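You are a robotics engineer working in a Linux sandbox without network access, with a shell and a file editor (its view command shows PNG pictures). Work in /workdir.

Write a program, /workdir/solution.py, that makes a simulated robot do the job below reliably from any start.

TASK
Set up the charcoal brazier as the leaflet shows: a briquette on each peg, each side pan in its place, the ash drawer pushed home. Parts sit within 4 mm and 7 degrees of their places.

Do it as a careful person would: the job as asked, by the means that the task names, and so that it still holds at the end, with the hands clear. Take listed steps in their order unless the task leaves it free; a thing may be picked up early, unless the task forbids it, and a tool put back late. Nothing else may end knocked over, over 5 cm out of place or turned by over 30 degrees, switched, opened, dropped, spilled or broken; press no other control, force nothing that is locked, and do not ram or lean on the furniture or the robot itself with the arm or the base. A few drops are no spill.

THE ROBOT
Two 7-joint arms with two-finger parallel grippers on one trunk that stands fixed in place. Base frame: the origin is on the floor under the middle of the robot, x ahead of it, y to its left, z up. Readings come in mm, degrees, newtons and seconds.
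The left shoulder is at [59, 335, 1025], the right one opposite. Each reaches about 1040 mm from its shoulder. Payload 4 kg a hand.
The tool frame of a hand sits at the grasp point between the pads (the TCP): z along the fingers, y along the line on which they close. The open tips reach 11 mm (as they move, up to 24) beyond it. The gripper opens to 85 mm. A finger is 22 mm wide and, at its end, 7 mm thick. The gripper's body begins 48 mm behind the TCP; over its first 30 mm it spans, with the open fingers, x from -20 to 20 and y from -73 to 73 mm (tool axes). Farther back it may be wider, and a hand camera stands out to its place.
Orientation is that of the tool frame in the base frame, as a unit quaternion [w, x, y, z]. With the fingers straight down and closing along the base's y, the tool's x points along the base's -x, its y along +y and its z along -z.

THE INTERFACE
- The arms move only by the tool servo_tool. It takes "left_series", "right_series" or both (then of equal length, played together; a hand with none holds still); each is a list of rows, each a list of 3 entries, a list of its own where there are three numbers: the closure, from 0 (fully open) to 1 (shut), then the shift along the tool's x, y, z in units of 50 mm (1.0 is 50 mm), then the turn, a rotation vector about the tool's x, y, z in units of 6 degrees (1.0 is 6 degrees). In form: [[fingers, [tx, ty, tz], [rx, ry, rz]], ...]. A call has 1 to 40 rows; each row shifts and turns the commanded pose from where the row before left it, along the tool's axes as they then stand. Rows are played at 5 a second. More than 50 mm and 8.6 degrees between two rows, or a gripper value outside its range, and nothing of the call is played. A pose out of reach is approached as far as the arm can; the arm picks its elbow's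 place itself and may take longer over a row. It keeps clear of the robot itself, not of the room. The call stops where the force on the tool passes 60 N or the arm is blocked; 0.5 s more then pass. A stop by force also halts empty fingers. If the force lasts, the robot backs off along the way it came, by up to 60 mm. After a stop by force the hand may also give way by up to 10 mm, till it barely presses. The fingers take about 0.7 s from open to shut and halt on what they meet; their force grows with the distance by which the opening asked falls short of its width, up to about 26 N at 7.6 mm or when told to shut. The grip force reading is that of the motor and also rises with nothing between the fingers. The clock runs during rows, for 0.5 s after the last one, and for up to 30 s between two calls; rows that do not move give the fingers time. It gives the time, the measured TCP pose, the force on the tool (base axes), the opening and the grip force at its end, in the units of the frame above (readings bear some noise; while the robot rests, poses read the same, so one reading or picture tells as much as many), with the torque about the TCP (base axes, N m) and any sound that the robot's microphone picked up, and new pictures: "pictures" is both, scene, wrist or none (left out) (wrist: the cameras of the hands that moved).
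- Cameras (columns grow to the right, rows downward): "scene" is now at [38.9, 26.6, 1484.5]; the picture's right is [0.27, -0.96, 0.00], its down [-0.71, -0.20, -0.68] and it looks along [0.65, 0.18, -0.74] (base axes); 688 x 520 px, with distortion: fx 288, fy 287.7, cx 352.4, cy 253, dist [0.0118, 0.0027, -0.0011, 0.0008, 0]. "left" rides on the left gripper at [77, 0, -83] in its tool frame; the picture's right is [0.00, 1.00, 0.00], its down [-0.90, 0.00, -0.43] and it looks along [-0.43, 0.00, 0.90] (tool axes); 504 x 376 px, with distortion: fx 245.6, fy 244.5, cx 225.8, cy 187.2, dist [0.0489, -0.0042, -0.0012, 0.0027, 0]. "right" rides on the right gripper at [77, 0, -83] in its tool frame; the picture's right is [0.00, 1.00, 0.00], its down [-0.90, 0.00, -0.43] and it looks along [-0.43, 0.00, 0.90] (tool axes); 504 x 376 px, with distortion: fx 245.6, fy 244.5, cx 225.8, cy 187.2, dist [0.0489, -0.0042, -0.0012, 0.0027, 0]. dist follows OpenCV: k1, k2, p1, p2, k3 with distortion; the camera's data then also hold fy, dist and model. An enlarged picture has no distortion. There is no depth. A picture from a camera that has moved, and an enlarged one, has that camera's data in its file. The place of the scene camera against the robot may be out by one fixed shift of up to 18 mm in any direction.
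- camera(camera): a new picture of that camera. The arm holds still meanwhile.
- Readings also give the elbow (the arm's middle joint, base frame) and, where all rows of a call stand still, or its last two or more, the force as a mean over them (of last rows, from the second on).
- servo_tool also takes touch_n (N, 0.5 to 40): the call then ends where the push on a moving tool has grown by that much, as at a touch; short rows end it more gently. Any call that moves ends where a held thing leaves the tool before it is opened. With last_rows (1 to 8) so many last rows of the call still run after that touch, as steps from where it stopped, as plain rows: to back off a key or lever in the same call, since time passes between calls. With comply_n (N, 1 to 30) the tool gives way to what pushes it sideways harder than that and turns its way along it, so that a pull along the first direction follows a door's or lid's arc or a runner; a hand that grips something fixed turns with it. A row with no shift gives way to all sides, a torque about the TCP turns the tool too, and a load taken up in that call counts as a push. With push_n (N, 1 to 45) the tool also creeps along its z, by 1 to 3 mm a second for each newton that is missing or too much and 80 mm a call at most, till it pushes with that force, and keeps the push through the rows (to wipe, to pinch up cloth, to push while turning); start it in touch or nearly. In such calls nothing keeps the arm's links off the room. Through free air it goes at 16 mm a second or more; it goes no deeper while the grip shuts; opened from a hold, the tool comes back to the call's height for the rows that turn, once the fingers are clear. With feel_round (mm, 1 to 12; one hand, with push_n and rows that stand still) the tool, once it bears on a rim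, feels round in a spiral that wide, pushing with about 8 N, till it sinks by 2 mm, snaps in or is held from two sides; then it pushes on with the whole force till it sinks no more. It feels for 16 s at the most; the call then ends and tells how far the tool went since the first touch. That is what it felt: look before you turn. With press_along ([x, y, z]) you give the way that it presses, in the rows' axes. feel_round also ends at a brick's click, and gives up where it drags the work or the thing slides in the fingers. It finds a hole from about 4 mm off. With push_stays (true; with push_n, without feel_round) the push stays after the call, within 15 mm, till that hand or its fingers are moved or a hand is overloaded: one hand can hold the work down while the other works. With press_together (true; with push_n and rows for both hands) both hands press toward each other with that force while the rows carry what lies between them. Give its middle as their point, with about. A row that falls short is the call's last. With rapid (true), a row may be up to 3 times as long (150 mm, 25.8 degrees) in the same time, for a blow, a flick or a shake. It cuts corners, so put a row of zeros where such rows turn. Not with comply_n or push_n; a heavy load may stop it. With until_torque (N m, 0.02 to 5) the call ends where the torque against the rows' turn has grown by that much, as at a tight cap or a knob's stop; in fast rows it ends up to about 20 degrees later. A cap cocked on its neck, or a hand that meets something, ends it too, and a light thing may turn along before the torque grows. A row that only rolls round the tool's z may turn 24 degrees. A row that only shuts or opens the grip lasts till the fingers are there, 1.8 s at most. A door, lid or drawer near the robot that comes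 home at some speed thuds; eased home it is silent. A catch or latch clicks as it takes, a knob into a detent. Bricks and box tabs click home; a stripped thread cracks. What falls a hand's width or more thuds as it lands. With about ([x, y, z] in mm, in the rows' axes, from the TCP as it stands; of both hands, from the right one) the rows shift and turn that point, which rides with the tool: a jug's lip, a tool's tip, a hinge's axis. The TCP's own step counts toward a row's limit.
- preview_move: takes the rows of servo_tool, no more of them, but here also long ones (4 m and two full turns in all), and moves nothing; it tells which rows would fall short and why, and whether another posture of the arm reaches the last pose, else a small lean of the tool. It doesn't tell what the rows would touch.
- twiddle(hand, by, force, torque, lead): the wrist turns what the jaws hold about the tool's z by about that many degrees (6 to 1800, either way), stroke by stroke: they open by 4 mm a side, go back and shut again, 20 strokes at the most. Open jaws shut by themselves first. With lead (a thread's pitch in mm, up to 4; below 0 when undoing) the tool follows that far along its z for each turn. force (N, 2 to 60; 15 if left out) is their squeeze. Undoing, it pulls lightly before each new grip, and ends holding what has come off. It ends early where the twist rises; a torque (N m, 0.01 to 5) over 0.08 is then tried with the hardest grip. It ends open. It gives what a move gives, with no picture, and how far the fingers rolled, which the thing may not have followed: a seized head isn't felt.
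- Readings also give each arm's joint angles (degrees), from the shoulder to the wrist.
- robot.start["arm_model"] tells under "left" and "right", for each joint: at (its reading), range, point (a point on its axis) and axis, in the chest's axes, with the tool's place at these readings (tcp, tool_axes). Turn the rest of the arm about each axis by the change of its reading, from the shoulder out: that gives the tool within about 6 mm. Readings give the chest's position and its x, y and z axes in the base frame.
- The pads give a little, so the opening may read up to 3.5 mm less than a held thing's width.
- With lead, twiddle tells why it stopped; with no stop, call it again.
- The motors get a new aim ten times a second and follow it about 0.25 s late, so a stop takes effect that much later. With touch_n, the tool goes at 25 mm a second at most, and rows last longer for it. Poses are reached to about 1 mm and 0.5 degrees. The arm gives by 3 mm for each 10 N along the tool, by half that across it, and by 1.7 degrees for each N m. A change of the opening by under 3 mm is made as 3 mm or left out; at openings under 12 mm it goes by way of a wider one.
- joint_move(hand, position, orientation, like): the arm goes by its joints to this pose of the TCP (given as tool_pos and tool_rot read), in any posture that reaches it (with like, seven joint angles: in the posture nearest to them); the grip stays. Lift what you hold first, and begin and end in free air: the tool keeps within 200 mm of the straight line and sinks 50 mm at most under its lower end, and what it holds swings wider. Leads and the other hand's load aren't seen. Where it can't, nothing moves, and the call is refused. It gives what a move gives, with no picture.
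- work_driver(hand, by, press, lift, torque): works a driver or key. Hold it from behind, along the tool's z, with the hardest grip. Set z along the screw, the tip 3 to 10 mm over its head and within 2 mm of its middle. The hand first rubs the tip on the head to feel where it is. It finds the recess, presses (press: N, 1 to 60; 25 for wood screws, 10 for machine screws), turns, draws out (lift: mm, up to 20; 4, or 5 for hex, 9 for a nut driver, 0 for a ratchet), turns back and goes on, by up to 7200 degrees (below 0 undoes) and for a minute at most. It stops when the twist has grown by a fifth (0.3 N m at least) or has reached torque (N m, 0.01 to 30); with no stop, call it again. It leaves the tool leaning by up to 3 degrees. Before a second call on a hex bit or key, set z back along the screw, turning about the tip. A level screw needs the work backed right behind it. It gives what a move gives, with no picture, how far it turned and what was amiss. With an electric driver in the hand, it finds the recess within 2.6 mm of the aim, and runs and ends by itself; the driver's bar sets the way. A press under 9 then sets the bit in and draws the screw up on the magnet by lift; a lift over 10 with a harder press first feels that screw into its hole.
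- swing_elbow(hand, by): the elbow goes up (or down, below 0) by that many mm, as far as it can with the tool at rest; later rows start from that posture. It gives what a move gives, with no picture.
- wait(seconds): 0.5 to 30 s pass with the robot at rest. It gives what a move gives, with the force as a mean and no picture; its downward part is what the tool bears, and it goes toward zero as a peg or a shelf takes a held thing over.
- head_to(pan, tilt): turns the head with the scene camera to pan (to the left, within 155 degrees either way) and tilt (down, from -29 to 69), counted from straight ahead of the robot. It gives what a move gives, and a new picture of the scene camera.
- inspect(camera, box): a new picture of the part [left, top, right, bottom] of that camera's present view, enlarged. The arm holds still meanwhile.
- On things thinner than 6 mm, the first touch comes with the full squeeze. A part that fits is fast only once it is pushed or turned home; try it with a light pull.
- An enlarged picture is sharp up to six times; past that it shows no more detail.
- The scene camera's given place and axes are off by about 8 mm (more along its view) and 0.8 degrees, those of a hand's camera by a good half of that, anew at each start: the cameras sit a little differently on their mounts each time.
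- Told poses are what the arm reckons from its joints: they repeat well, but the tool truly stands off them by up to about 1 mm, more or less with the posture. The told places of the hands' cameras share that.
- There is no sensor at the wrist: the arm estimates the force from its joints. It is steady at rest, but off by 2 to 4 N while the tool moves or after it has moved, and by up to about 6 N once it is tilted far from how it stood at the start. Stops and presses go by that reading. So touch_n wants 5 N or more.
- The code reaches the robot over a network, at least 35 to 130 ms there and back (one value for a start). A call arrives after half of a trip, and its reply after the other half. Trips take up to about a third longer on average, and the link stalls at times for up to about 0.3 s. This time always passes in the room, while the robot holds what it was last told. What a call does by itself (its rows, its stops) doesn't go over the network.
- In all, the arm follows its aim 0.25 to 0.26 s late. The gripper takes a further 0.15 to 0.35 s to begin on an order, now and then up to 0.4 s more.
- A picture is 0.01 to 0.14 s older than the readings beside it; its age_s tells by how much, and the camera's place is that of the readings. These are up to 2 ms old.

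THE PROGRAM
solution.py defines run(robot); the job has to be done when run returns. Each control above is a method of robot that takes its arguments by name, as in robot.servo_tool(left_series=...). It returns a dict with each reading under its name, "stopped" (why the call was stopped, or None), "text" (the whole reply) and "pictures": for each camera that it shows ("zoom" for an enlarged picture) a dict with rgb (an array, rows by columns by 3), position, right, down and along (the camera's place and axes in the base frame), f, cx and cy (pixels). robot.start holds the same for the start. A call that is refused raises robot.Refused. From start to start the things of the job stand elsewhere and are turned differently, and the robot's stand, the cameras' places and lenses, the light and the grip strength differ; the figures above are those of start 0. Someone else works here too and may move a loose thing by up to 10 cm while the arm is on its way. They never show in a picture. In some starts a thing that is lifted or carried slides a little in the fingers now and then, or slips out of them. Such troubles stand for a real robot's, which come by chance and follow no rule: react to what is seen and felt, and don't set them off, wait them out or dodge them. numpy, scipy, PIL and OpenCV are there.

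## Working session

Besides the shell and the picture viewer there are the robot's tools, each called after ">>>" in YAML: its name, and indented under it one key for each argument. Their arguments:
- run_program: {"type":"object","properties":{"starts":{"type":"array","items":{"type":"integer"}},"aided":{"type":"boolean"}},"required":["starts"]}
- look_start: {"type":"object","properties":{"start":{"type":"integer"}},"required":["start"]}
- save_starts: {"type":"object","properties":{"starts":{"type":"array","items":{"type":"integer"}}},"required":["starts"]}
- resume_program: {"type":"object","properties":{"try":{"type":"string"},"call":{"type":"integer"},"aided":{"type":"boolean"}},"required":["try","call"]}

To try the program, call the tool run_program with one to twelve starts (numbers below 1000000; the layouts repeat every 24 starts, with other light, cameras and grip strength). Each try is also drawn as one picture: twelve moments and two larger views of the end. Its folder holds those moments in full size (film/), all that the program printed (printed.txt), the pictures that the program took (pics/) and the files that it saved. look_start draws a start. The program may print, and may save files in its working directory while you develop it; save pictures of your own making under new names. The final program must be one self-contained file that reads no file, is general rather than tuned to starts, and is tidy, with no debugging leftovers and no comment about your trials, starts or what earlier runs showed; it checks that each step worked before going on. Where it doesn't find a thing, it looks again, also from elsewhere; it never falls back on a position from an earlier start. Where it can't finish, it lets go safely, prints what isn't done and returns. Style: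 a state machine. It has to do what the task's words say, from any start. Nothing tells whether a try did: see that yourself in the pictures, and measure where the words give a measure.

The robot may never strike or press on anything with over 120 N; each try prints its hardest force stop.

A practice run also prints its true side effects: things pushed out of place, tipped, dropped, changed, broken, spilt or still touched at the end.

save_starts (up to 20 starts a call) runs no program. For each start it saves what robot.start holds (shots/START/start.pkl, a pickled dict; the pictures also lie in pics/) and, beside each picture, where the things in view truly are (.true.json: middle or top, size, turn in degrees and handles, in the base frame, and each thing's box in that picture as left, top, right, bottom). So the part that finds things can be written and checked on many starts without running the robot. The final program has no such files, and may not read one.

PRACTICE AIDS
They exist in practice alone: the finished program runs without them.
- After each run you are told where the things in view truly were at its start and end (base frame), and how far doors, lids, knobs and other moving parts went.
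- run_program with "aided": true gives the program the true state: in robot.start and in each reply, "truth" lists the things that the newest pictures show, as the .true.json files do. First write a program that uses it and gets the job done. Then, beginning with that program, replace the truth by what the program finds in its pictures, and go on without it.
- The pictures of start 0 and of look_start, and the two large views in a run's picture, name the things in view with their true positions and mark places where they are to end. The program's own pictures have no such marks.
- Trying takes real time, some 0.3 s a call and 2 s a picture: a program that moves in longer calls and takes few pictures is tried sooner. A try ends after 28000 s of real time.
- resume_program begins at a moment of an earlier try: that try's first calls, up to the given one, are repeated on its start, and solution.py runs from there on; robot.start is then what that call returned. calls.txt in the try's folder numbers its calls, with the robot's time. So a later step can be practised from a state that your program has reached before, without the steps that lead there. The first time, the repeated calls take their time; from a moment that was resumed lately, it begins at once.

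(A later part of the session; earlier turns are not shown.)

```bash
cd /workdir && cat src/4_planning.py src/5_motion.py
```

```text
# --------------------------------------------------------------------------------------- planning

class Reach:
    """An arm as three links with a ball joint at shoulder and wrist, taken from the robot's own model."""

    def __init__(self, start, side):
        model, upright, points, axes = start["arm_model"][side], np.eye(4), [], []
        for angle, point, axis in zip(model["at"], np.array(model["point"]), np.array(model["axis"])):
            points.append(apply(upright, point))
            axes.append(upright[:3, :3] @ axis)
            upright = upright @ pose(point, -angle * axis) @ pose(-point)
        self.signs = np.sum(axes, 1).round()
        self.tool_axes = (upright[:3, :3] @ np.transpose(model["tool_axes"])).round()
        heights = [points[1][2], points[3][2], points[5][2], apply(upright, np.array(model["tcp"]))[2]]
        self.upper, self.fore, self.hand = np.diff(heights)
        self.shoulder = np.r_[points[0][:2], heights[0]] + start["chest position"]
        self.longest = self.upper + self.fore - 11

    def wrist(self, tools):
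        return tools[..., :3, 3] - self.hand * tools[..., :3, 2] - self.shoulder

    def elbow(self, wrist, swivel=0):
        length = np.clip(norm(wrist, axis=-1, keepdims=True), 150, self.longest)
        line = unit(wrist)
        up = unit(Z - line * line[..., 2:])
        up = up * np.cos(np.radians(swivel)) + np.cross(line, up) * np.sin(np.radians(swivel))
        along = (self.upper ** 2 - self.fore ** 2 + length ** 2) / (2 * length)
        return line * along + up * np.sqrt(self.upper ** 2 - along ** 2)

    def roll(self, tools):
        """How far the hand is rolled from having its camera on the far side."""
        return angle_of(np.cross(self.wrist(tools), Z), tools[..., :3, 1])

    def strain(self, tools):
        """The cost of holding the tool so with the elbow up; infinite where the arm cannot."""
        wrist = self.wrist(tools)
        length = norm(wrist, axis=-1)
        bend = angle_of(wrist - self.elbow(wrist), tools[..., :3, 2])
        across = -np.sign(self.shoulder[1]) * bearing(wrist)
        cost = (np.maximum(length - 640, 0) / 90) ** 2 + (np.maximum(self.roll(tools) - 125, 0) / 30) ** 2
        cost += (np.maximum(15 - bend, 0) / 25) ** 2 + (np.maximum(bend - 90, 0) / 15) ** 2
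        possible = (length < self.longest) & (norm(wrist[..., :2], axis=-1) > 290) & (bend < 110) & (across < 65)
        return np.where(possible, cost, np.inf)

    def drawn_in(self, tools):
        """The tools, moved level toward the shoulder where they are out of reach."""
        wrist = self.wrist(tools)
        room = np.sqrt(np.maximum(self.longest ** 2 - wrist[..., 2:] ** 2, 300 ** 2))
        level = wrist * [1, 1, 0]
        return pose(-unit(level) * np.maximum(norm(level, axis=-1, keepdims=True) - room, 0)) @ tools

    def posture(self, tool):
        """Joint angles for a tool pose, with the elbow high and the wrist away from its stops."""
        wrist, options = self.wrist(tool), []
        for swivel, sign in product((0, -20, 20), (1, -1)):
            elbow = self.elbow(wrist, swivel)
            angles = [bearing(elbow), angle_of(elbow, Z)]
            link = (spin(angles[0]) @ pose(turn=angles[1] * Y))[:3, :3]
            forearm = link.T @ (wrist - elbow)
            angles += [bearing(forearm), angle_of(forearm, Z)]
            link = link @ (spin(angles[2]) @ pose(turn=angles[3] * Y))[:3, :3]
            rest = link.T @ tool[:3, :3] @ self.tool_axes.T
            angles += [bearing(sign * rest[:, 2]), sign * angle_of(rest[:, 2], Z), bearing(sign * rest[2] * [-1, 1, 1])]
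            options.append(self.signs * angles)
        return min(options, key=lambda q: abs(q[2]) + abs(q[4]) / 2 + 5 * max(abs(q[6]) - 145, 0))


# A goal is where a part is let go, where it is held just before that, and where it ends up.
Goal = namedtuple("Goal", "release entry rest cost")
# A move takes a part, seen as standing at `start`, with a grip; with a seat as goal it is final.
Move = namedtuple("Move", "arm start grip width goal final cost")

LIFT = 25  # a part is first lifted this much straight up
RELAY_COST = 3.0


def seat_goals(shape, seat):
    """The ways to put a part of this shape into its seat."""
    if shape is DRAWER:
        entry = seat @ pose((-DRAWER_TRAVEL - 26, 0, 2))
        return [Goal(seat @ pose((-short, 0, 2)), entry, seat @ pose(-short * X), cost)
                for short, cost in ((2, 0), (30, 1), (55, 1.3), (80, 2), (105, 3.5), (125, 5))]
    if shape is PAN:
        return [Goal(raised(seat, drop), raised(seat, 33), seat, (drop / 12) ** 2) for drop in (0, 3, 5, 7, 9, 11, 13)]
    height = {GRATE: 30, BRIQUETTE: 24, PLATE: 18}[shape]
    return [Goal(turned, raised(turned, height), turned, 0) for turned in seat @ spin(np.arange(0, 360, max(shape.period, 30)))]


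def crowding(room, least):
    return np.where(room > least, (np.maximum(7 - room, 0) / 5) ** 2, np.inf)


class Planner:
    """Chooses arm, grip and goal for a part among the other things."""

    def __init__(self, arms, part, others, table):
        self.arms, self.part, self.others, self.table = arms, part, others, table
        self.grips = part.shape.grips

    def costs(self, stops, spread, floor, least):
        """Cost by arm, case and grip of holding the part at each of a case's stops.

        The first stop is where the fingers open by the spread and draw back. With no spread
        given, only the arms' reach is looked at.
        """
        tools = stops[:, :, None] @ self.grips.tools
        costs = np.array([arm.strain(tools).max(1) for arm in self.arms])
        if spread is not None:
            for width in np.unique(self.grips.widths):
                case, grip = np.nonzero(np.isfinite(costs).any(0) & (self.grips.widths == width))
                if len(case):
                    held = tools[case, :, grip]
                    path = np.concatenate([held, backed(held[:, :1], [14, 30])], 1)
                    room = clearance(hand_balls(round(width + spread)), path, self.others, floor).min(1)
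                    costs[:, case, grip] += crowding(room, least)
        return costs

    def lifting(self, poses, floor, checked=True):
        stops = np.stack([poses, raised(poses, LIFT)], 1)
        return self.costs(stops, Shape.SPREAD if checked else None, floor, 2) + self.grips.costs / 2

    def seating(self, goals):
        stops = np.array([[goal.release, (goal.release + goal.entry) / 2, goal.entry] for goal in goals])
        extra = np.array([goal.cost for goal in goals])[:, None]
        return self.costs(stops, 7, self.table + BOARD, 1.2) + self.grips.costs / 2 + extra

    def starts(self):
        """The part's pose, and for a briquette that lies flat also that with the other end as its top."""
        both = [self.part.pose, self.part.pose @ END_OVER_END] if self.part.shape is BRIQUETTE else [self.part.pose]
        return np.array([T for T in both if T[2, 2] > -0.4] or both)

    def plan(self, goals, ground, banned=()):
        """The cheapest move toward one of the goals, or None."""
        starts = self.starts()
        pick = self.lifting(starts, min(self.part.foot, self.table + BOARD))
        for arm, grip in banned:
            pick[self.arms.index(arm), :, norm(self.grips.tools - grip, axis=(1, 2)) < 0.01] = np.inf
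        seat = self.seating(goals)
        direct = pick.min(1) + seat.min(1)
        arm, grip = np.unravel_index(direct.argmin(), direct.shape)
        best = Move(self.arms[arm], starts[pick[arm, :, grip].argmin()], self.grips.tools[grip],
                    self.grips.widths[grip], goals[seat[arm, :, grip].argmin()], True, direct[arm, grip])
        if best.cost > RELAY_COST + 2 and np.isfinite(pick).any():
            best = min([best] + self.relays(starts, pick, seat.min(1), goals[0].entry, ground), key=lambda m: m.cost)
        return best if np.isfinite(best.cost) else None

    def relays(self, starts, pick, seat, target, ground):
        """Moves to a flat, free spot from which the part can be seated, or which at least is nearer."""
        shape = self.part.shape
        spots = ground.spots(shape, self.others)
        if not len(spots):
            return []
        way = norm(spots[:, :3, 3] - self.part.pose[:3, 3], axis=1) + 1.5 * norm(spots[:, :3, 3] - target[:3, 3], axis=1)

        def rate(chosen, checked):
            there = self.lifting(spots[chosen], self.table + (BOARD if shape is not BRIQUETTE else 0), checked)
            first = pick.min(1)[:, None] + there
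            onward = np.minimum((there + seat[:, None]).min((0, 2)), 30)
            return first, first.min((0, 2)) + onward + way[chosen] / 500 + RELAY_COST

        some = np.random.default_rng(len(spots)).permutation(len(spots))[:700]
        chosen = some[np.argsort(rate(some, False)[1])[:24]]
        first, totals = rate(chosen, True)
        moves = []
        for k in np.argsort(totals)[:1]:
            arm, grip = np.unravel_index(first[:, k].argmin(), first[:, k].shape)
            spot = spots[chosen[k]]
            moves.append(Move(self.arms[arm], starts[pick[arm, :, grip].argmin()], self.grips.tools[grip],
                              self.grips.widths[grip], Goal(spot, raised(spot, 20), spot, 0), False, totals[k]))
        return moves

    def push(self, seat, short):
        """Arm, fingertip pose and remaining distance for the best push on a drawer that is `short` of home."""
        options = []
        for end in np.arange(0, max(short - 10, 1), 15):
            tools = (seat @ pose(np.multiply.outer([-short - 10, -(short + end) / 2, -end], X)))[:, None] @ PUSHES.tools
            path = np.concatenate([tools, backed(tools[:1], 30)])
            room = clearance(hand_balls(0), path, self.others, self.table + BOARD).min(0)
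            for arm in self.arms:
                costs = arm.strain(tools).max(0) + PUSHES.costs + crowding(room, 3) + end / 8
                options.append((costs.min(), arm, PUSHES.tools[costs.argmin()], end))
        cost, *best = min(options, key=lambda option: option[0])
        return best if np.isfinite(cost) else None


def route(arm, start, end, bodies, things, floor, axis, long_way=False):
    """Tool poses from start to end that keep just clear above the things.

    `bodies` are the balls of the hand and its load, in the tool frame. `axis` is the direction in
    that frame that is kept steadiest: the tool turns round it, the short way or the long way.
    """
    lean = swing(start[:3, :3] @ axis, end[:3, :3] @ axis)
    twist = rotvec(inv(pose(turn=lean) @ start) @ end) @ axis
    twist -= 360 * np.sign(twist) * long_way
    shift = end[:3, 3] - start[:3, 3]
    t = np.linspace(0, 1, int(max(norm(shift) / 20, (norm(lean) + abs(twist)) / 6)) + 2)[:, None]
    line = pose(turn=t * lean) @ start @ pose(turn=t * twist * axis)
    line[:, :3, 3] = start[:3, 3] + t * shift
    lifts = np.arange(0, 330, 10)
    tried = arm.drawn_in(raised(line[:, None], lifts))
    room = clearance(bodies, tried, things, floor)
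    margin = np.clip(np.minimum(room[0, 0] + 200 * t, room[-1, 0] + 200 * (1 - t)) - 1, 1, 14)
    needed = line[:, 2, 3] + np.where(room < margin, lifts + 10, 0).max(1)
    ends = np.pad(needed, 1, "edge")
    needed = np.max([ends[:-2], ends[1:-1], ends[2:]], 0)
    heights = np.minimum(np.maximum.accumulate(needed), np.maximum.accumulate(needed[::-1])[::-1])
    return list(arm.drawn_in(raised(line, heights - line[:, 2, 3]))) + [end]


# ----------------------------------------------------------------------------------------- motion

AIM = unit(np.array([-0.24, 0.0, 0.97]))  # a line of sight from the lens that passes clear of the fingers
SIGHTS = np.array([spin(azimuth) @ pose(turn=-zenith * Y) @ spin(roll - azimuth) @ FINGERS_DOWN @ pose(turn=swing(AIM, Z))
                   for zenith in (0, 12, 24, 36, 48, 58) for azimuth in range(0, 360, 30 if zenith else 360)
                   for roll in range(0, 360, 30)])


def rows_along(poses, closure, shift=45, turn=8):
    """Rows for servo_tool that lead straight from each pose to the next."""
    rows = []
    for start, end in zip(poses, poses[1:]):
        step = between(start, end)
        count = int(max(norm(step[:3]) / shift, norm(step[3:]) / turn)) + 1
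        for k in range(count):
            move = pose(turn=-step[3:] * k / count)[:3, :3] @ step[:3] / count
            rows.append([closure, (move / 50).tolist(), (step[3:] / count / 6).tolist()])
    return rows


class Arm(Reach):
    """One arm with its gripper and camera, and what it last reported."""

    def __init__(self, robot, side):
        super().__init__(robot.start, side)
        self.robot, self.side, self.camera = robot, side, Camera(side)
        self.closure, self.parked = 0.0, False
        self.note(robot.start)
        self.aim = self.tool

    def note(self, reply):
        self.tool = pose(reply[f"{self.side}_tool_pos"])
        self.tool[:3, :3] = Rotation.from_quat(np.roll(reply[f"{self.side}_tool_rot"], -1)).as_matrix()
        self.gap = reply[f"{self.side}_finger_gap"]
        self.force = np.array(reply[f"{self.side}_ft_force"])
        self.reply = reply

    def play(self, rows, **options):
        """Play rows; whether they ran to their end."""
        for first in range(0, len(rows), 40):
            self.note(self.robot.servo_tool(**{f"{self.side}_series": rows[first:first + 40]}, **options))
            if self.reply["stopped"]:
                return False
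        return True

    def still(self, count):
        return [[self.closure, [0, 0, 0], [0, 0, 0]]] * count

    def is_at(self, tool, shift, turn):
        miss = between(self.tool, tool)
        return norm(miss[:3]) < shift and norm(miss[3:]) < turn

    def follow(self, poses, step=30, **options):
        """Move through the poses, by so many mm a row at most; whether nothing stopped the arm."""
        start = self.aim if self.is_at(self.aim, 1.6, 1) else self.tool
        done = self.play(rows_along([start, *poses], self.closure, step) + self.still(1), **options)
        self.aim = poses[-1] if done else self.tool
        return done

    def settle(self, tool):
        """Go straight to a near pose, unless the tool is there; whether it then is."""
        for _ in range(2):
            if self.is_at(tool, 1.2, 0.7) or not self.follow([tool], 15):
                break
        return self.is_at(tool, 2.5, 1.5)

    def feel(self, tool, force):
        """Go slowly to a pose, stopping at a touch; how far short of it the tool ends."""
        self.follow([tool], 3, touch_n=force)
        return norm(self.tool[:3, 3] - tool[:3, 3])

    def fingers(self, gap):
        closure = float(np.clip(1 - gap / OPEN, 0, 1))
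        if closure != self.closure:
            self.closure = closure
            self.play(self.still(3))

    def can_follow(self, poses):
        some = [self.tool, *poses[:-1][::len(poses) // 30 + 1], poses[-1]]
        rows = rows_along(some, self.closure, np.inf, np.inf)
        try:
            reply = self.robot.preview_move(**{f"{self.side}_series": rows})
        except self.robot.Refused:
            return False
        return "fall short" not in reply["text"]

    def repose(self, tool):
        """Go to a pose by the joints, in a posture that leaves room to move on."""
        quaternion = np.roll(Rotation.from_matrix(tool[:3, :3]).as_quat(), 1)
        try:
            self.note(self.robot.joint_move(hand=self.side, position=tool[:3, 3].tolist(),
                                            orientation=quaternion.tolist(), like=self.posture(tool).tolist()))
        except self.robot.Refused:
            return False
        self.aim = self.tool
        return not self.reply["stopped"]

    def view(self):
        return View(self.robot.camera(camera=self.side)["pictures"][self.side], self.camera, self.tool, self.gap)

    def parking(self, work):
        """A pose to wait in, high up and to the side of the work."""
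        outward = np.sign(self.shoulder[1])
        heading = outward * np.clip(outward * bearing(work - self.shoulder) + 75, 10, 90)
        return pose(self.shoulder) @ spin(heading) @ pose((380, 0, 80)) @ FINGERS_DOWN


def viewpoints(arms, target, distance, earlier, things, subject, floor):
    """Arms and tool poses from which a camera sees the target well and unlike in the earlier poses, best first."""
    distances = np.repeat(distance * np.array([1, 1.25, 1.6, 2.1]), len(SIGHTS))
    tools = np.tile(SIGHTS, (4, 1, 1))
    tools[:, :3, 3] = target - (tools[:, :3, :3] @ (LENS + distances[:, None] * AIM)[..., None])[..., 0]
    sights = tools[:, :3, :3] @ AIM
    base = (angle_of(sights, -Z) / 42) ** 2 + 2.5 * (distances / distance - 1)
    for tool in earlier:
        base += 2 * np.maximum(1 - angle_of(sights, target - apply(tool, LENS)) / 32, 0)
        base += np.maximum(1 - norm(rotvec(inv(tool) @ tools), axis=1) / 70, 0)
    costs = np.array([base + arm.strain(tools) + norm(rotvec(inv(arm.tool) @ tools), axis=1) / 250
                      + norm(arm.tool[:3, 3] - target) / 1500 for arm in arms])
    costs[:, tools[:, 2, 3] < floor + 30] = np.inf
    which, best = np.unravel_index(np.argsort(costs, axis=None)[:150], costs.shape)
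    room = clearance(hand_balls(round(OPEN)), tools[best], things, floor)
    line = np.c_[np.linspace(45, 130, 6)[:, None] * -AIM, np.zeros(6)]
    sight = clearance(line, pose(target - tools[best, :3, 3]) @ tools[best],
                      [thing for thing in things if thing is not subject], -np.inf)
    costs = np.where(room > 20, costs[which, best] + np.clip(15 - sight, 0, 20) / 7, np.inf)
    return [(arms[which[k]], tools[best[k]]) for k in np.argsort(costs)[:3] if np.isfinite(costs[k])]
```

```bash
cd /workdir && cat src/6_job.py src_dev.py build.py
```

```text
# -------------------------------------------------------------------------------------------- job

TABLE_HEIGHT = 740  # the usual height of a dining table, a first guess for the measurement
HEADROOM = 270  # nothing on the table is taller
CONVINCING = 0.35  # the least quality of a fit that is believed
PATIENCE = 10  # setbacks with one part before giving up
RETRIES = ((0, 0), (2.2, 0), (-2.2, 0), (0, 2.5), (0, -2.5), (4.5, 0), (-4.5, 0))  # offsets across the way in


class Workspace:
    """The table, the things on it as far as they are known, and the arms that move and look among them."""

    def __init__(self, robot):
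        self.robot = robot
        self.arms = [Arm(robot, side) for side in ("left", "right")]
        self.table, self.ground, self.surveyed = TABLE_HEIGHT, None, False
        self.brazier = Thing("brazier", BRAZIER, colour="rust")
        self.leaflet = Thing("leaflet", LEAFLET, colour="white")
        self.grate = Thing("fire grate", GRATE, GRATE_SEAT, "dark")
        self.briquettes = [Thing(f"briquette {k + 1}", BRIQUETTE, colour="dark") for k in range(6)]
        pans = [Thing(f"{food} pan", PAN, PAN_SEATS[food], colour)
                for food, colour in (("kimchi", "red"), ("corn", "yellow"), ("chilli", "green"), ("garlic", "white"))]
        self.plate = Thing("grill plate", PLATE, PLATE_SEAT, "brass")
        self.drawer = Thing("ash drawer", DRAWER, DRAWER_SEAT, "steel")
        self.parts = [self.grate, *self.briquettes, *pans, self.plate, self.drawer]

    def known(self, but=None):
        return [thing for thing in (self.brazier, self.leaflet, *self.parts) if thing.pose is not None and thing is not but]

    @property
    def floor(self):
        return self.table + (BOARD if self.surveyed else HEADROOM)

    def seat_of(self, part):
        return (self.grate if part.shape is BRIQUETTE else self.brazier).pose @ part.seat

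    def in_seat(self, part):
        if part.pose is None or part.seat is None:
            return False
        miss, period = inv(self.seat_of(part)) @ part.pose, part.shape.period
        if part.shape is BRIQUETTE and miss[2, 2] < 0:
            miss = miss @ END_OVER_END
        shift = apply(miss, part.shape.centre) - part.shape.centre
        turn = (bearing(miss[:3, 0]) + period / 2) % period - period / 2
        say("   miss", part.name, shift.round(1), round(turn, 1), round(tilt_of(miss), 1))
        leeway = 1.7 if part.shape is PAN else 1  # a pan that is down in the trough has no room to be off
        return norm(shift) < 3.2 * leeway and max(abs(turn), tilt_of(miss)) < 5 * leeway

    def fly(self, arm, end, load=None, held=None):
        """Bring a tool through free air to a pose; whether it got there."""
        bodies, axis, things = hand_balls(round(arm.gap)), Z, self.known(load)
        if load:
            bodies = np.vstack([bodies, np.c_[apply(held, load.shape.skin[:, :3]), load.shape.skin[:, 3] + 2]])
            axis = held[:3, 2]
        paths = [route(arm, arm.tool, end, bodies, things, self.floor, axis, long_way) for long_way in (False, True)]
        for path in sorted(paths, key=lambda path: arm.roll(np.array(path)).max() // 165):
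            if arm.can_follow(path):
                return arm.follow(path) and arm.is_at(end, 6, 3)
        high = [arm.drawn_in(raised(tool, max(self.table + HEADROOM + 60 - tool[2, 3], 0))) for tool in (arm.tool, end)]
        return (arm.follow([high[0]]) and arm.repose(high[1])
                and arm.follow(route(arm, arm.tool, end, bodies, things, self.floor, axis)) and arm.is_at(end, 6, 3))

    def park(self, arm):
        if not arm.parked:
            arm.parked = self.fly(arm, arm.parking(self.brazier.centre if self.brazier.pose is not None else 700 * X))

    def travel(self, arm, end, load=None, held=None):
        """Fly with one arm, the other out of its way."""
        self.park(self.arms[1 - self.arms.index(arm)])
        arm.parked = False
        return self.fly(arm, end, load, held)

    def look(self, target, distance, count, arms=None, but=None):
        """Pictures of a point from so many different sides, all by one arm."""
        views, tools = [], []
        for _ in range(count):
            for arm, tool in viewpoints(arms or self.arms, target, distance, tools, self.known(), but, self.floor):
                if self.travel(arm, tool):
                    arm.fingers(OPEN)
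                    views.append(arm.view())
                    tools.append(tool)
                    arms = [arm]
                    break
        if self.ground and views:
            self.ground.note(views)
        return views

    def sweep(self):
        """Points from over which the whole table is seen."""
        frame = pose(self.brazier.pose[:3, 3]) @ spin(bearing(self.brazier.centre))
        return [apply(frame, np.array([depth, side * out, 20])) for side in (-1, 1)
                for depth, out in ((-150, 270), (-150, 460), (70, 460), (70, 270))]

    def find(self, thing, overhead, level):
        """Look for a thing standing at about this height, where no other is; whether it was found."""
        shape, others, top, fits = thing.shape, self.known(thing), self.ground.top(), []
        turns = np.arange(0, 360, 7.5) if shape.period == 360 else [0]
        for score, guess in overhead.peaks(signs_of(shape, thing.colour), turns, level)[:40]:
            centre = apply(guess, shape.centre)
            core = np.c_[LOOKS[shape].core, np.zeros(len(LOOKS[shape].core))]
            if score < max([0.45] + [best - 0.15 for best, _ in fits]) or len(fits) > (shape is not BRIQUETTE):
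                break
            views = clearest(overhead.views, centre, 3)
            if views and self.ground.at(top, guess[:3, 3]) and not any(
                    covers(other, apply(guess, core[:, :3])) for other in others):
                found = pin_down(thing, guess, views, others)
                say("   find", thing.name, round(score, 2), found)
                if found.quality > CONVINCING or shape is LEAFLET:
                    fits.append((score, found if shape is not LEAFLET else found._replace(pose=guess)))
        if fits:
            thing.pose = max(fits, key=lambda item: item[0] + item[1].quality)[1].pose
        return bool(fits)

    def refresh(self, views, part):
        """Measure a part and its neighbours anew; whether the part was found."""
        around = Overhead(views, part.centre, 330, 3)
        neighbours = [thing for thing in self.parts if thing.pose is not None and thing is not part
                      and not thing.seated and norm(thing.centre - part.centre) < 170 + thing.shape.radius]
        found = pin_down(part, part.pose, views, self.known(part))
        say("   examine", part.name, found)
        there = found.quality > CONVINCING
        if there:
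            part.pose = found.pose
        else:
            there = self.find(part, around, self.table + 6)
        for thing in neighbours:
            found = fit(thing.shape, thing.pose, views, (2, 2, 2, 3, 3, 3), self.known(thing))
            if found.seen > 0.3 and found.quality < CONVINCING:
                say("   neighbour", thing.name, found)
                self.find(thing, around, self.table + 6)
        return there


def covers(thing, points):
    """Whether a good share of the points lie in the thing, or in its hollow."""
    local = apply(inv(thing.pose), points)
    if thing.shape is BRAZIER:
        return (norm(local[:, :2], axis=1) < 110).mean() > 0.3 and local[:, 2].mean() < 50
    low, high = thing.shape.vertices.min(0), thing.shape.vertices.max(0)
    local[:, 2] = np.where((local[:, 2] > low[2] - 25) & (local[:, 2] < high[2] + 15), low[2] + 1.5, local[:, 2])
    return (thing.shape.distance(local, 10) < 4).mean() > 0.3


class Job(Workspace):
    """The state machine: each state is a method that returns the next state."""

    def __init__(self, robot):
        super().__init__(robot)
        self.views = []
        self.part = self.move = self.held = self.last_seen = None
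        self.banned, self.catches = [], 0

    def run(self):
        state = self.locate
        while state:
            say(state.__name__)
            state = state()

    def setback(self, state, reason):
        self.part.setbacks += 1
        print(f"{self.part.name}: {reason}")
        return state if self.part.setbacks <= PATIENCE else self.finish

    def locate(self):
        """Find the brazier roughly: in the first pictures, else by turning the head."""
        pictures, scene = self.robot.start["pictures"], Camera("scene")
        views = [View(pictures["scene"], scene)]
        views += [View(pictures[arm.side], arm.camera, arm.tool, arm.gap) for arm in self.arms]
        for pan in (0, 45, -45, 90, -90, None):
            for view in views:
                view.camera.balance([view])
            peaks = Overhead(views, 400 * X, 900, 5).peaks(signs_of(BRAZIER, "rust"), [0], self.table)
            if peaks and peaks[0][0] > 0.38:
                self.brazier.pose = peaks[0][1]
                return self.calibrate
            if pan is not None:
                for arm in self.arms:
                    self.park(arm)
                views = [View(self.robot.head_to(pan=pan, tilt=45)["pictures"]["scene"], scene)]
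        print("The brazier is nowhere to be seen.")
        return self.finish

    def calibrate(self):
        """Look at the brazier with both hands to find how their cameras sit."""
        self.views = []
        for arm in sorted(self.arms, key=lambda arm: norm(self.brazier.centre - arm.shoulder)):
            views = self.look(apply(self.brazier.pose, 90 * Z), 290, 3, [arm], self.brazier)
            if views:
                arm.camera.balance(views)
            self.views += views
        peaks = Overhead(self.views, self.brazier.centre, 250, 3).peaks(signs_of(BRAZIER, "rust"), [0], self.table)
        found = calibrate(self.views, peaks[0][1], 10)
        say("   brazier", found)
        self.brazier.pose, self.table = found.pose, found.pose[2, 3]
        return self.survey

    def survey(self):
        """Find all things on the table."""
        self.ground = Ground(self.brazier.pose[:3, 3])
        self.ground.note(self.views)
        for target in self.sweep():
            self.views += self.look(target, 370, 1)
        self.brazier.pose = facing(self.views, self.brazier.pose)
        overhead = Overhead(self.views, self.brazier.centre, 720, 4)
        self.find(self.leaflet, overhead, self.table)
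        for part in self.parts[::-1]:
            self.find(part, overhead, self.table + 6)
        self.surveyed = True
        return self.measure

    def measure(self):
        """Take close views of the brazier, to settle its pose and the cameras' mounts."""
        for arm in self.arms[::-1]:
            self.views += self.look(apply(self.brazier.pose, 80 * Z), 170, 2, [arm], self.brazier)
        self.views += self.look(apply(self.brazier.pose, np.array([-150, 0, 25])), 220, 1)
        found = calibrate(self.views, facing(self.views, self.brazier.pose), 3)
        say("   brazier", found, *[between(np.eye(4), arm.camera.mount) for arm in self.arms])
        self.brazier.pose, self.table = found.pose, found.pose[2, 3]
        return self.choose

    def choose(self):
        """Take up the next part in the leaflet's order; briquettes may come in any."""
        waiting = [part for part in self.parts if not part.seated]
        if not waiting:
            return self.finish
        self.part, self.banned = waiting[0], []
        if self.part.shape is BRIQUETTE:
            self.part = min((part for part in waiting if part.shape is BRIQUETTE), key=lambda part: (
                part.pose is None, part.setbacks, part.pose is None or norm(part.centre - self.brazier.centre)))
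            taken = [part.seat[:3, 3] for part in self.briquettes if part.seated]
            self.part.seat = max((seat for seat in PEG_SEATS if all(norm(seat[:3, 3] - peg) > 1 for peg in taken)),
                                 key=lambda seat: min(norm((self.grate.pose @ seat)[:3, 3] - arm.shoulder) for arm in self.arms))
        self.last_seen = None
        return self.search if self.part.pose is None else self.examine

    def examine(self):
        """Measure the part from close by, and tell from that what it needs."""
        part = self.part
        self.last_seen = part.centre
        self.views = self.look(part.centre, 165 + part.shape.radius * 0.7, 2, but=part)
        if not self.views or not self.refresh(self.views, part):
            part.pose = None
            return self.setback(self.search, "not where it was")
        part.seated = self.in_seat(part)
        if part.seated:
            return self.choose
        if part is self.drawer:
            offset = between(self.seat_of(part), part.pose)
            if -DRAWER_TRAVEL + 15 < offset[0] < 0 and abs(offset[1]) < 15 and abs(offset[5]) < 10:
                return self.push
        return self.plan

    def search(self):
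        """Look for the part where it was last seen, then all over the table."""
        part = self.part
        for target in [self.last_seen] * (self.last_seen is not None) + self.sweep():
            views = self.look(np.r_[target[:2], self.table + 20], 330, 2)
            if views and self.find(part, Overhead(views, target, 400, 3), self.table + 6):
                return self.examine
        print(f"{part.name}: not found")
        return self.finish

    def plan(self):
        part = self.part
        planner = Planner(self.arms, part, self.known(part), self.table)
        self.move = planner.plan(seat_goals(part.shape, self.seat_of(part)), self.ground, self.banned)
        if self.move is None:
            return self.setback(self.choose, "no way to take it")
        say("   move", self.move)
        part.pose = self.move.start
        return self.approach

    def approach(self):
        """Go to just before the grip and make sure that the part is still there."""
        part, move, arm = self.part, self.move, self.move.arm
        tool = part.pose @ move.grip
        arm.fingers(move.width + Shape.SPREAD)
        if not (self.travel(arm, backed(tool, 30)) and arm.follow([backed(tool, 22)], 8)):
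            self.banned.append((arm, move.grip))
            return self.setback(self.plan, "the arm does not get to it")
        view, others = arm.view(), self.known(part)
        found = fit(part.shape, part.pose, [view], (2, 2, 1, 1, 1, 2), others)
        say("   near", found, between(part.pose, found.pose))
        if found.seen > 0.1 and (found.quality < CONVINCING or norm(found.pose[:3, 3] - part.pose[:3, 3]) > 3.5):
            self.withdraw(8)
            return self.setback(self.examine, "it has moved")
        part.pose = fit(part.shape, part.pose, self.views + [view], (1, 1, 1, 0.3, 0.3, 1), others, reaches=(2, 1.5)).pose
        return self.grasp

    def holding(self):
        return abs(self.move.arm.gap - self.move.width) < 6.5

    def withdraw(self, distance=30):
        arm = self.move.arm
        arm.follow([backed(arm.tool, distance), raised(backed(arm.tool, distance), 20)], 12)

    def let_go(self):
        self.move.arm.fingers(self.move.arm.gap + 7)
        self.withdraw()

    def grasp(self):
        part, move, arm = self.part, self.move, self.move.arm
        tool = part.pose @ move.grip
        if arm.feel(tool, 9) > 3 or not arm.settle(tool):
            self.withdraw()
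            self.banned.append((arm, move.grip))
            return self.setback(self.examine, "the fingers met something")
        arm.fingers(0)
        say("   gap", arm.gap, arm.reply[f"{arm.side}_grip_force"])
        if not self.holding():
            self.let_go()
            return self.setback(self.examine, "the grip missed")
        self.held, self.catches = inv(move.grip), 0
        self.move = move._replace(start=part.pose)
        arm.follow([raised(arm.tool, LIFT)], 10)
        return self.carry

    def dropped(self):
        arm = self.move.arm
        self.last_seen = apply(arm.tool @ self.held, self.part.shape.centre)
        self.part.pose = None
        arm.follow([raised(arm.tool, 40)], 12)
        return self.setback(self.search, "it slipped out of the fingers")

    def turn_back(self, reason):
        """Make the place that the part was taken from its goal."""
        move = self.move
        print(f"{self.part.name}: {reason}")
        self.part.setbacks += 1
        self.banned.append((move.arm, move.grip))
        self.move = move._replace(goal=Goal(move.start, raised(move.start, LIFT), move.start, 0), final=False)
        return self.carry

    def carry(self):
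        part, move, arm = self.part, self.move, self.move.arm
        arrived = self.holding() and self.travel(arm, move.goal.entry @ inv(self.held), part, self.held)
        if not self.holding():
            return self.dropped
        if not arrived and move.goal.rest is not move.start:
            return self.turn_back("the arm does not get to the goal")
        return self.align

    def align(self):
        """Measure how the part sits in the hand, and that the brazier still stands where it did."""
        part, move, arm = self.part, self.move, self.move.arm
        view, others, expected = arm.view(), self.known(part), arm.tool @ self.held
        pads = arm.tool @ pose((fingertip(move.width) - 8) * Z)
        spread = np.array([2, 0.3, 2, 0.5, 4, 0.5])
        found = fit(part.shape, expected, [view], spread, others, pads)
        say("   in hand", found, between(expected, found.pose))
        slid = fit(part.shape, hunt(part.shape, expected[None], [view], spread * 2.5, others, pads), [view], spread, others, pads)
        say("   slid?", slid, between(expected, slid.pose))
        if slid.quality > found.quality + 0.08:
            found = slid
        if found.quality > CONVINCING:
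            self.held = inv(arm.tool) @ found.pose
        part.pose = arm.tool @ self.held
        if move.final:
            base = self.grate if part.shape is BRIQUETTE else self.brazier
            found = fit(base.shape, base.pose, [view], (1.5, 1.5, 0.3, 0.01, 0.01, 0.7), self.known(base))
            say("   base", found, between(base.pose, found.pose))
        return self.lower

    def lower(self):
        """Bring the part into its goal by feel; after a catch, try a little to the side."""
        part, move, arm = self.part, self.move, self.move.arm
        way = unit(move.goal.release[:3, 3] - move.goal.entry[:3, 3])
        first = Z if abs(way[2]) < 0.5 else X
        aside = pose(np.array(RETRIES[self.catches]) @ [first, np.cross(way, first)])
        entry, release = (aside @ goal @ inv(self.held) for goal in (move.goal.entry, move.goal.release))
        beyond = 0 if norm(move.goal.release - move.goal.rest) > 0.1 else 2.5 if move.final else BOARD + 2
        arm.settle(entry)
        short = arm.feel(pose(way * beyond) @ release, 6) - beyond
        say("   lowered", round(short, 1), bool(arm.reply["stopped"]), arm.force, arm.gap)
        if not self.holding():
            return self.dropped
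        if short > 3.5 and move.final:
            arm.follow([entry], 10)
            self.catches += 1
            print(f"{part.name}: it caught on the way in")
            if self.catches < len(RETRIES):
                return self.align
            self.catches = 0
            return self.turn_back("it does not go in")
        part.pose = move.goal.rest
        if move.goal.rest is not move.start:
            self.banned = []
        self.let_go()
        return self.examine if part.setbacks <= PATIENCE else self.finish

    def push(self):
        """Push the drawer home with the shut fingertips."""
        part, seat = self.part, self.seat_of(self.part)
        short = -between(seat, part.pose)[0]
        push = Planner(self.arms, part, self.known(part), self.table).push(seat, short)
        if push is None:
            return self.setback(self.plan, "no way to push it")
        arm, fingers, end = push
        start = part.pose @ pose(-10 * X) @ fingers
        arm.fingers(0)
        if self.travel(arm, backed(start, 30)) and arm.settle(start):
            left = arm.feel(seat @ pose((4 - end) * X) @ fingers, 25)
            say("   pushed", round(short, 1), end, round(left, 1), arm.reply["stopped"], arm.force)
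            arm.follow([pose(-12 * seat[:3, 0]) @ arm.tool, backed(pose(-12 * seat[:3, 0]) @ arm.tool, 30)], 12)
            part.pose = seat @ pose(-max(end + left - 4, 0) * X)
        part.setbacks += 1
        return self.examine if part.setbacks <= PATIENCE else self.finish

    def finish(self):
        for arm in self.arms:
            self.park(arm)
        undone = [part.name for part in self.parts if not part.seated]
        print("Not done: " + ", ".join(undone) if undone else "The brazier is set up.")


def say(*words):
    pass


def run(robot):
    Job(robot).run()


# ---- development wrapper
import pickle as _pickle, time as _time, traceback as _tb
np.set_printoptions(suppress=True, precision=2, linewidth=200)


class _Proxy:
    def __init__(self, robot):
        self._robot, self.Refused, self.start, self.log = robot, robot.Refused, robot.start, []
        self._keep('start', {}, robot.start)

    def _keep(self, name, kw, r):
        if isinstance(r, dict):
            r = dict(r)
            if r.get('pictures'):
                r['pictures'] = {c: dict(p, rgb=cv2.imencode('.png', p['rgb'])[1]) for c, p in r['pictures'].items()}
        self.log.append((name, kw, r))

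    def __getattr__(self, name):
        def call(**kw):
            try:
                r = getattr(self._robot, name)(**kw)
            except self.Refused as e:
                self.log.append((name, kw, str(e)))
                print('REFUSED', name, str(e)[:150])
                raise
            self._keep(name, kw, r)
            if name == 'joint_move' or (r.get('stopped') and 'touch_n' not in kw):
                print(name, r.get('stopped'))
            return r
        return call


def run(robot):
    proxy = _Proxy(robot)
    _P[:] = [proxy]
    job = Job(proxy)
    try:
        DEV_RUN(job, proxy)
    except Exception:
        print(_tb.format_exc()[-1500:])
    finally:
        _pickle.dump(proxy.log, open('log.pkl', 'wb'))
        open('trace.txt', 'w').write('\n'.join(_LINES) + '\n')


_P = []


def _fmt(w):
    if isinstance(w, Fit):
        return f"q{w.quality:.2f} seen{w.seen:.2f} at{w.pose[:3, 3].round(1)} yaw{bearing(w.pose[:3, 0]):.1f} tilt{tilt_of(w.pose):.1f}"
    if isinstance(w, Move):
        t = w.start @ w.grip
        return (f"{w.arm.side} tilt{angle_of(t[:3, 2], -Z):.0f} w{w.width} at{apply(w.grip, fingertip(w.width) * Z).round()} c{w.cost:.1f} "
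                + (f"off{between(w.goal.rest, w.goal.release)[2]:.0f}" if w.final else f"via{w.goal.rest[:3, 3].round()}"))
    if isinstance(w, np.ndarray):
        return str(w.round(1))
    return str(w)


_LINES = []


def say(*words):
    _LINES.append(f"[{len(_P[0].log) - 1}] " + " ".join(map(_fmt, words)))


_print = print


def print(*words):
    say("!!", *words)
    _print(f"[{len(_P[0].log) - 1}]", *words)


def DEV_RUN(job, proxy):
    job.run()
    print('calls', len(proxy.log), 'cpu', round(_time.process_time()))
import sys,glob
s=''.join(open(f).read() for f in sorted(glob.glob('/workdir/src/*.py')))
if 'final' not in sys.argv: s+=open('/workdir/src_dev.py').read()
for f in sys.argv[1:]:
    if f.endswith('.py'): s+='\n\n'+open(f).read()
compile(s,'solution.py','exec'); open('/workdir/solution.py','w').write(s); print(len(s.splitlines()),'lines')
```

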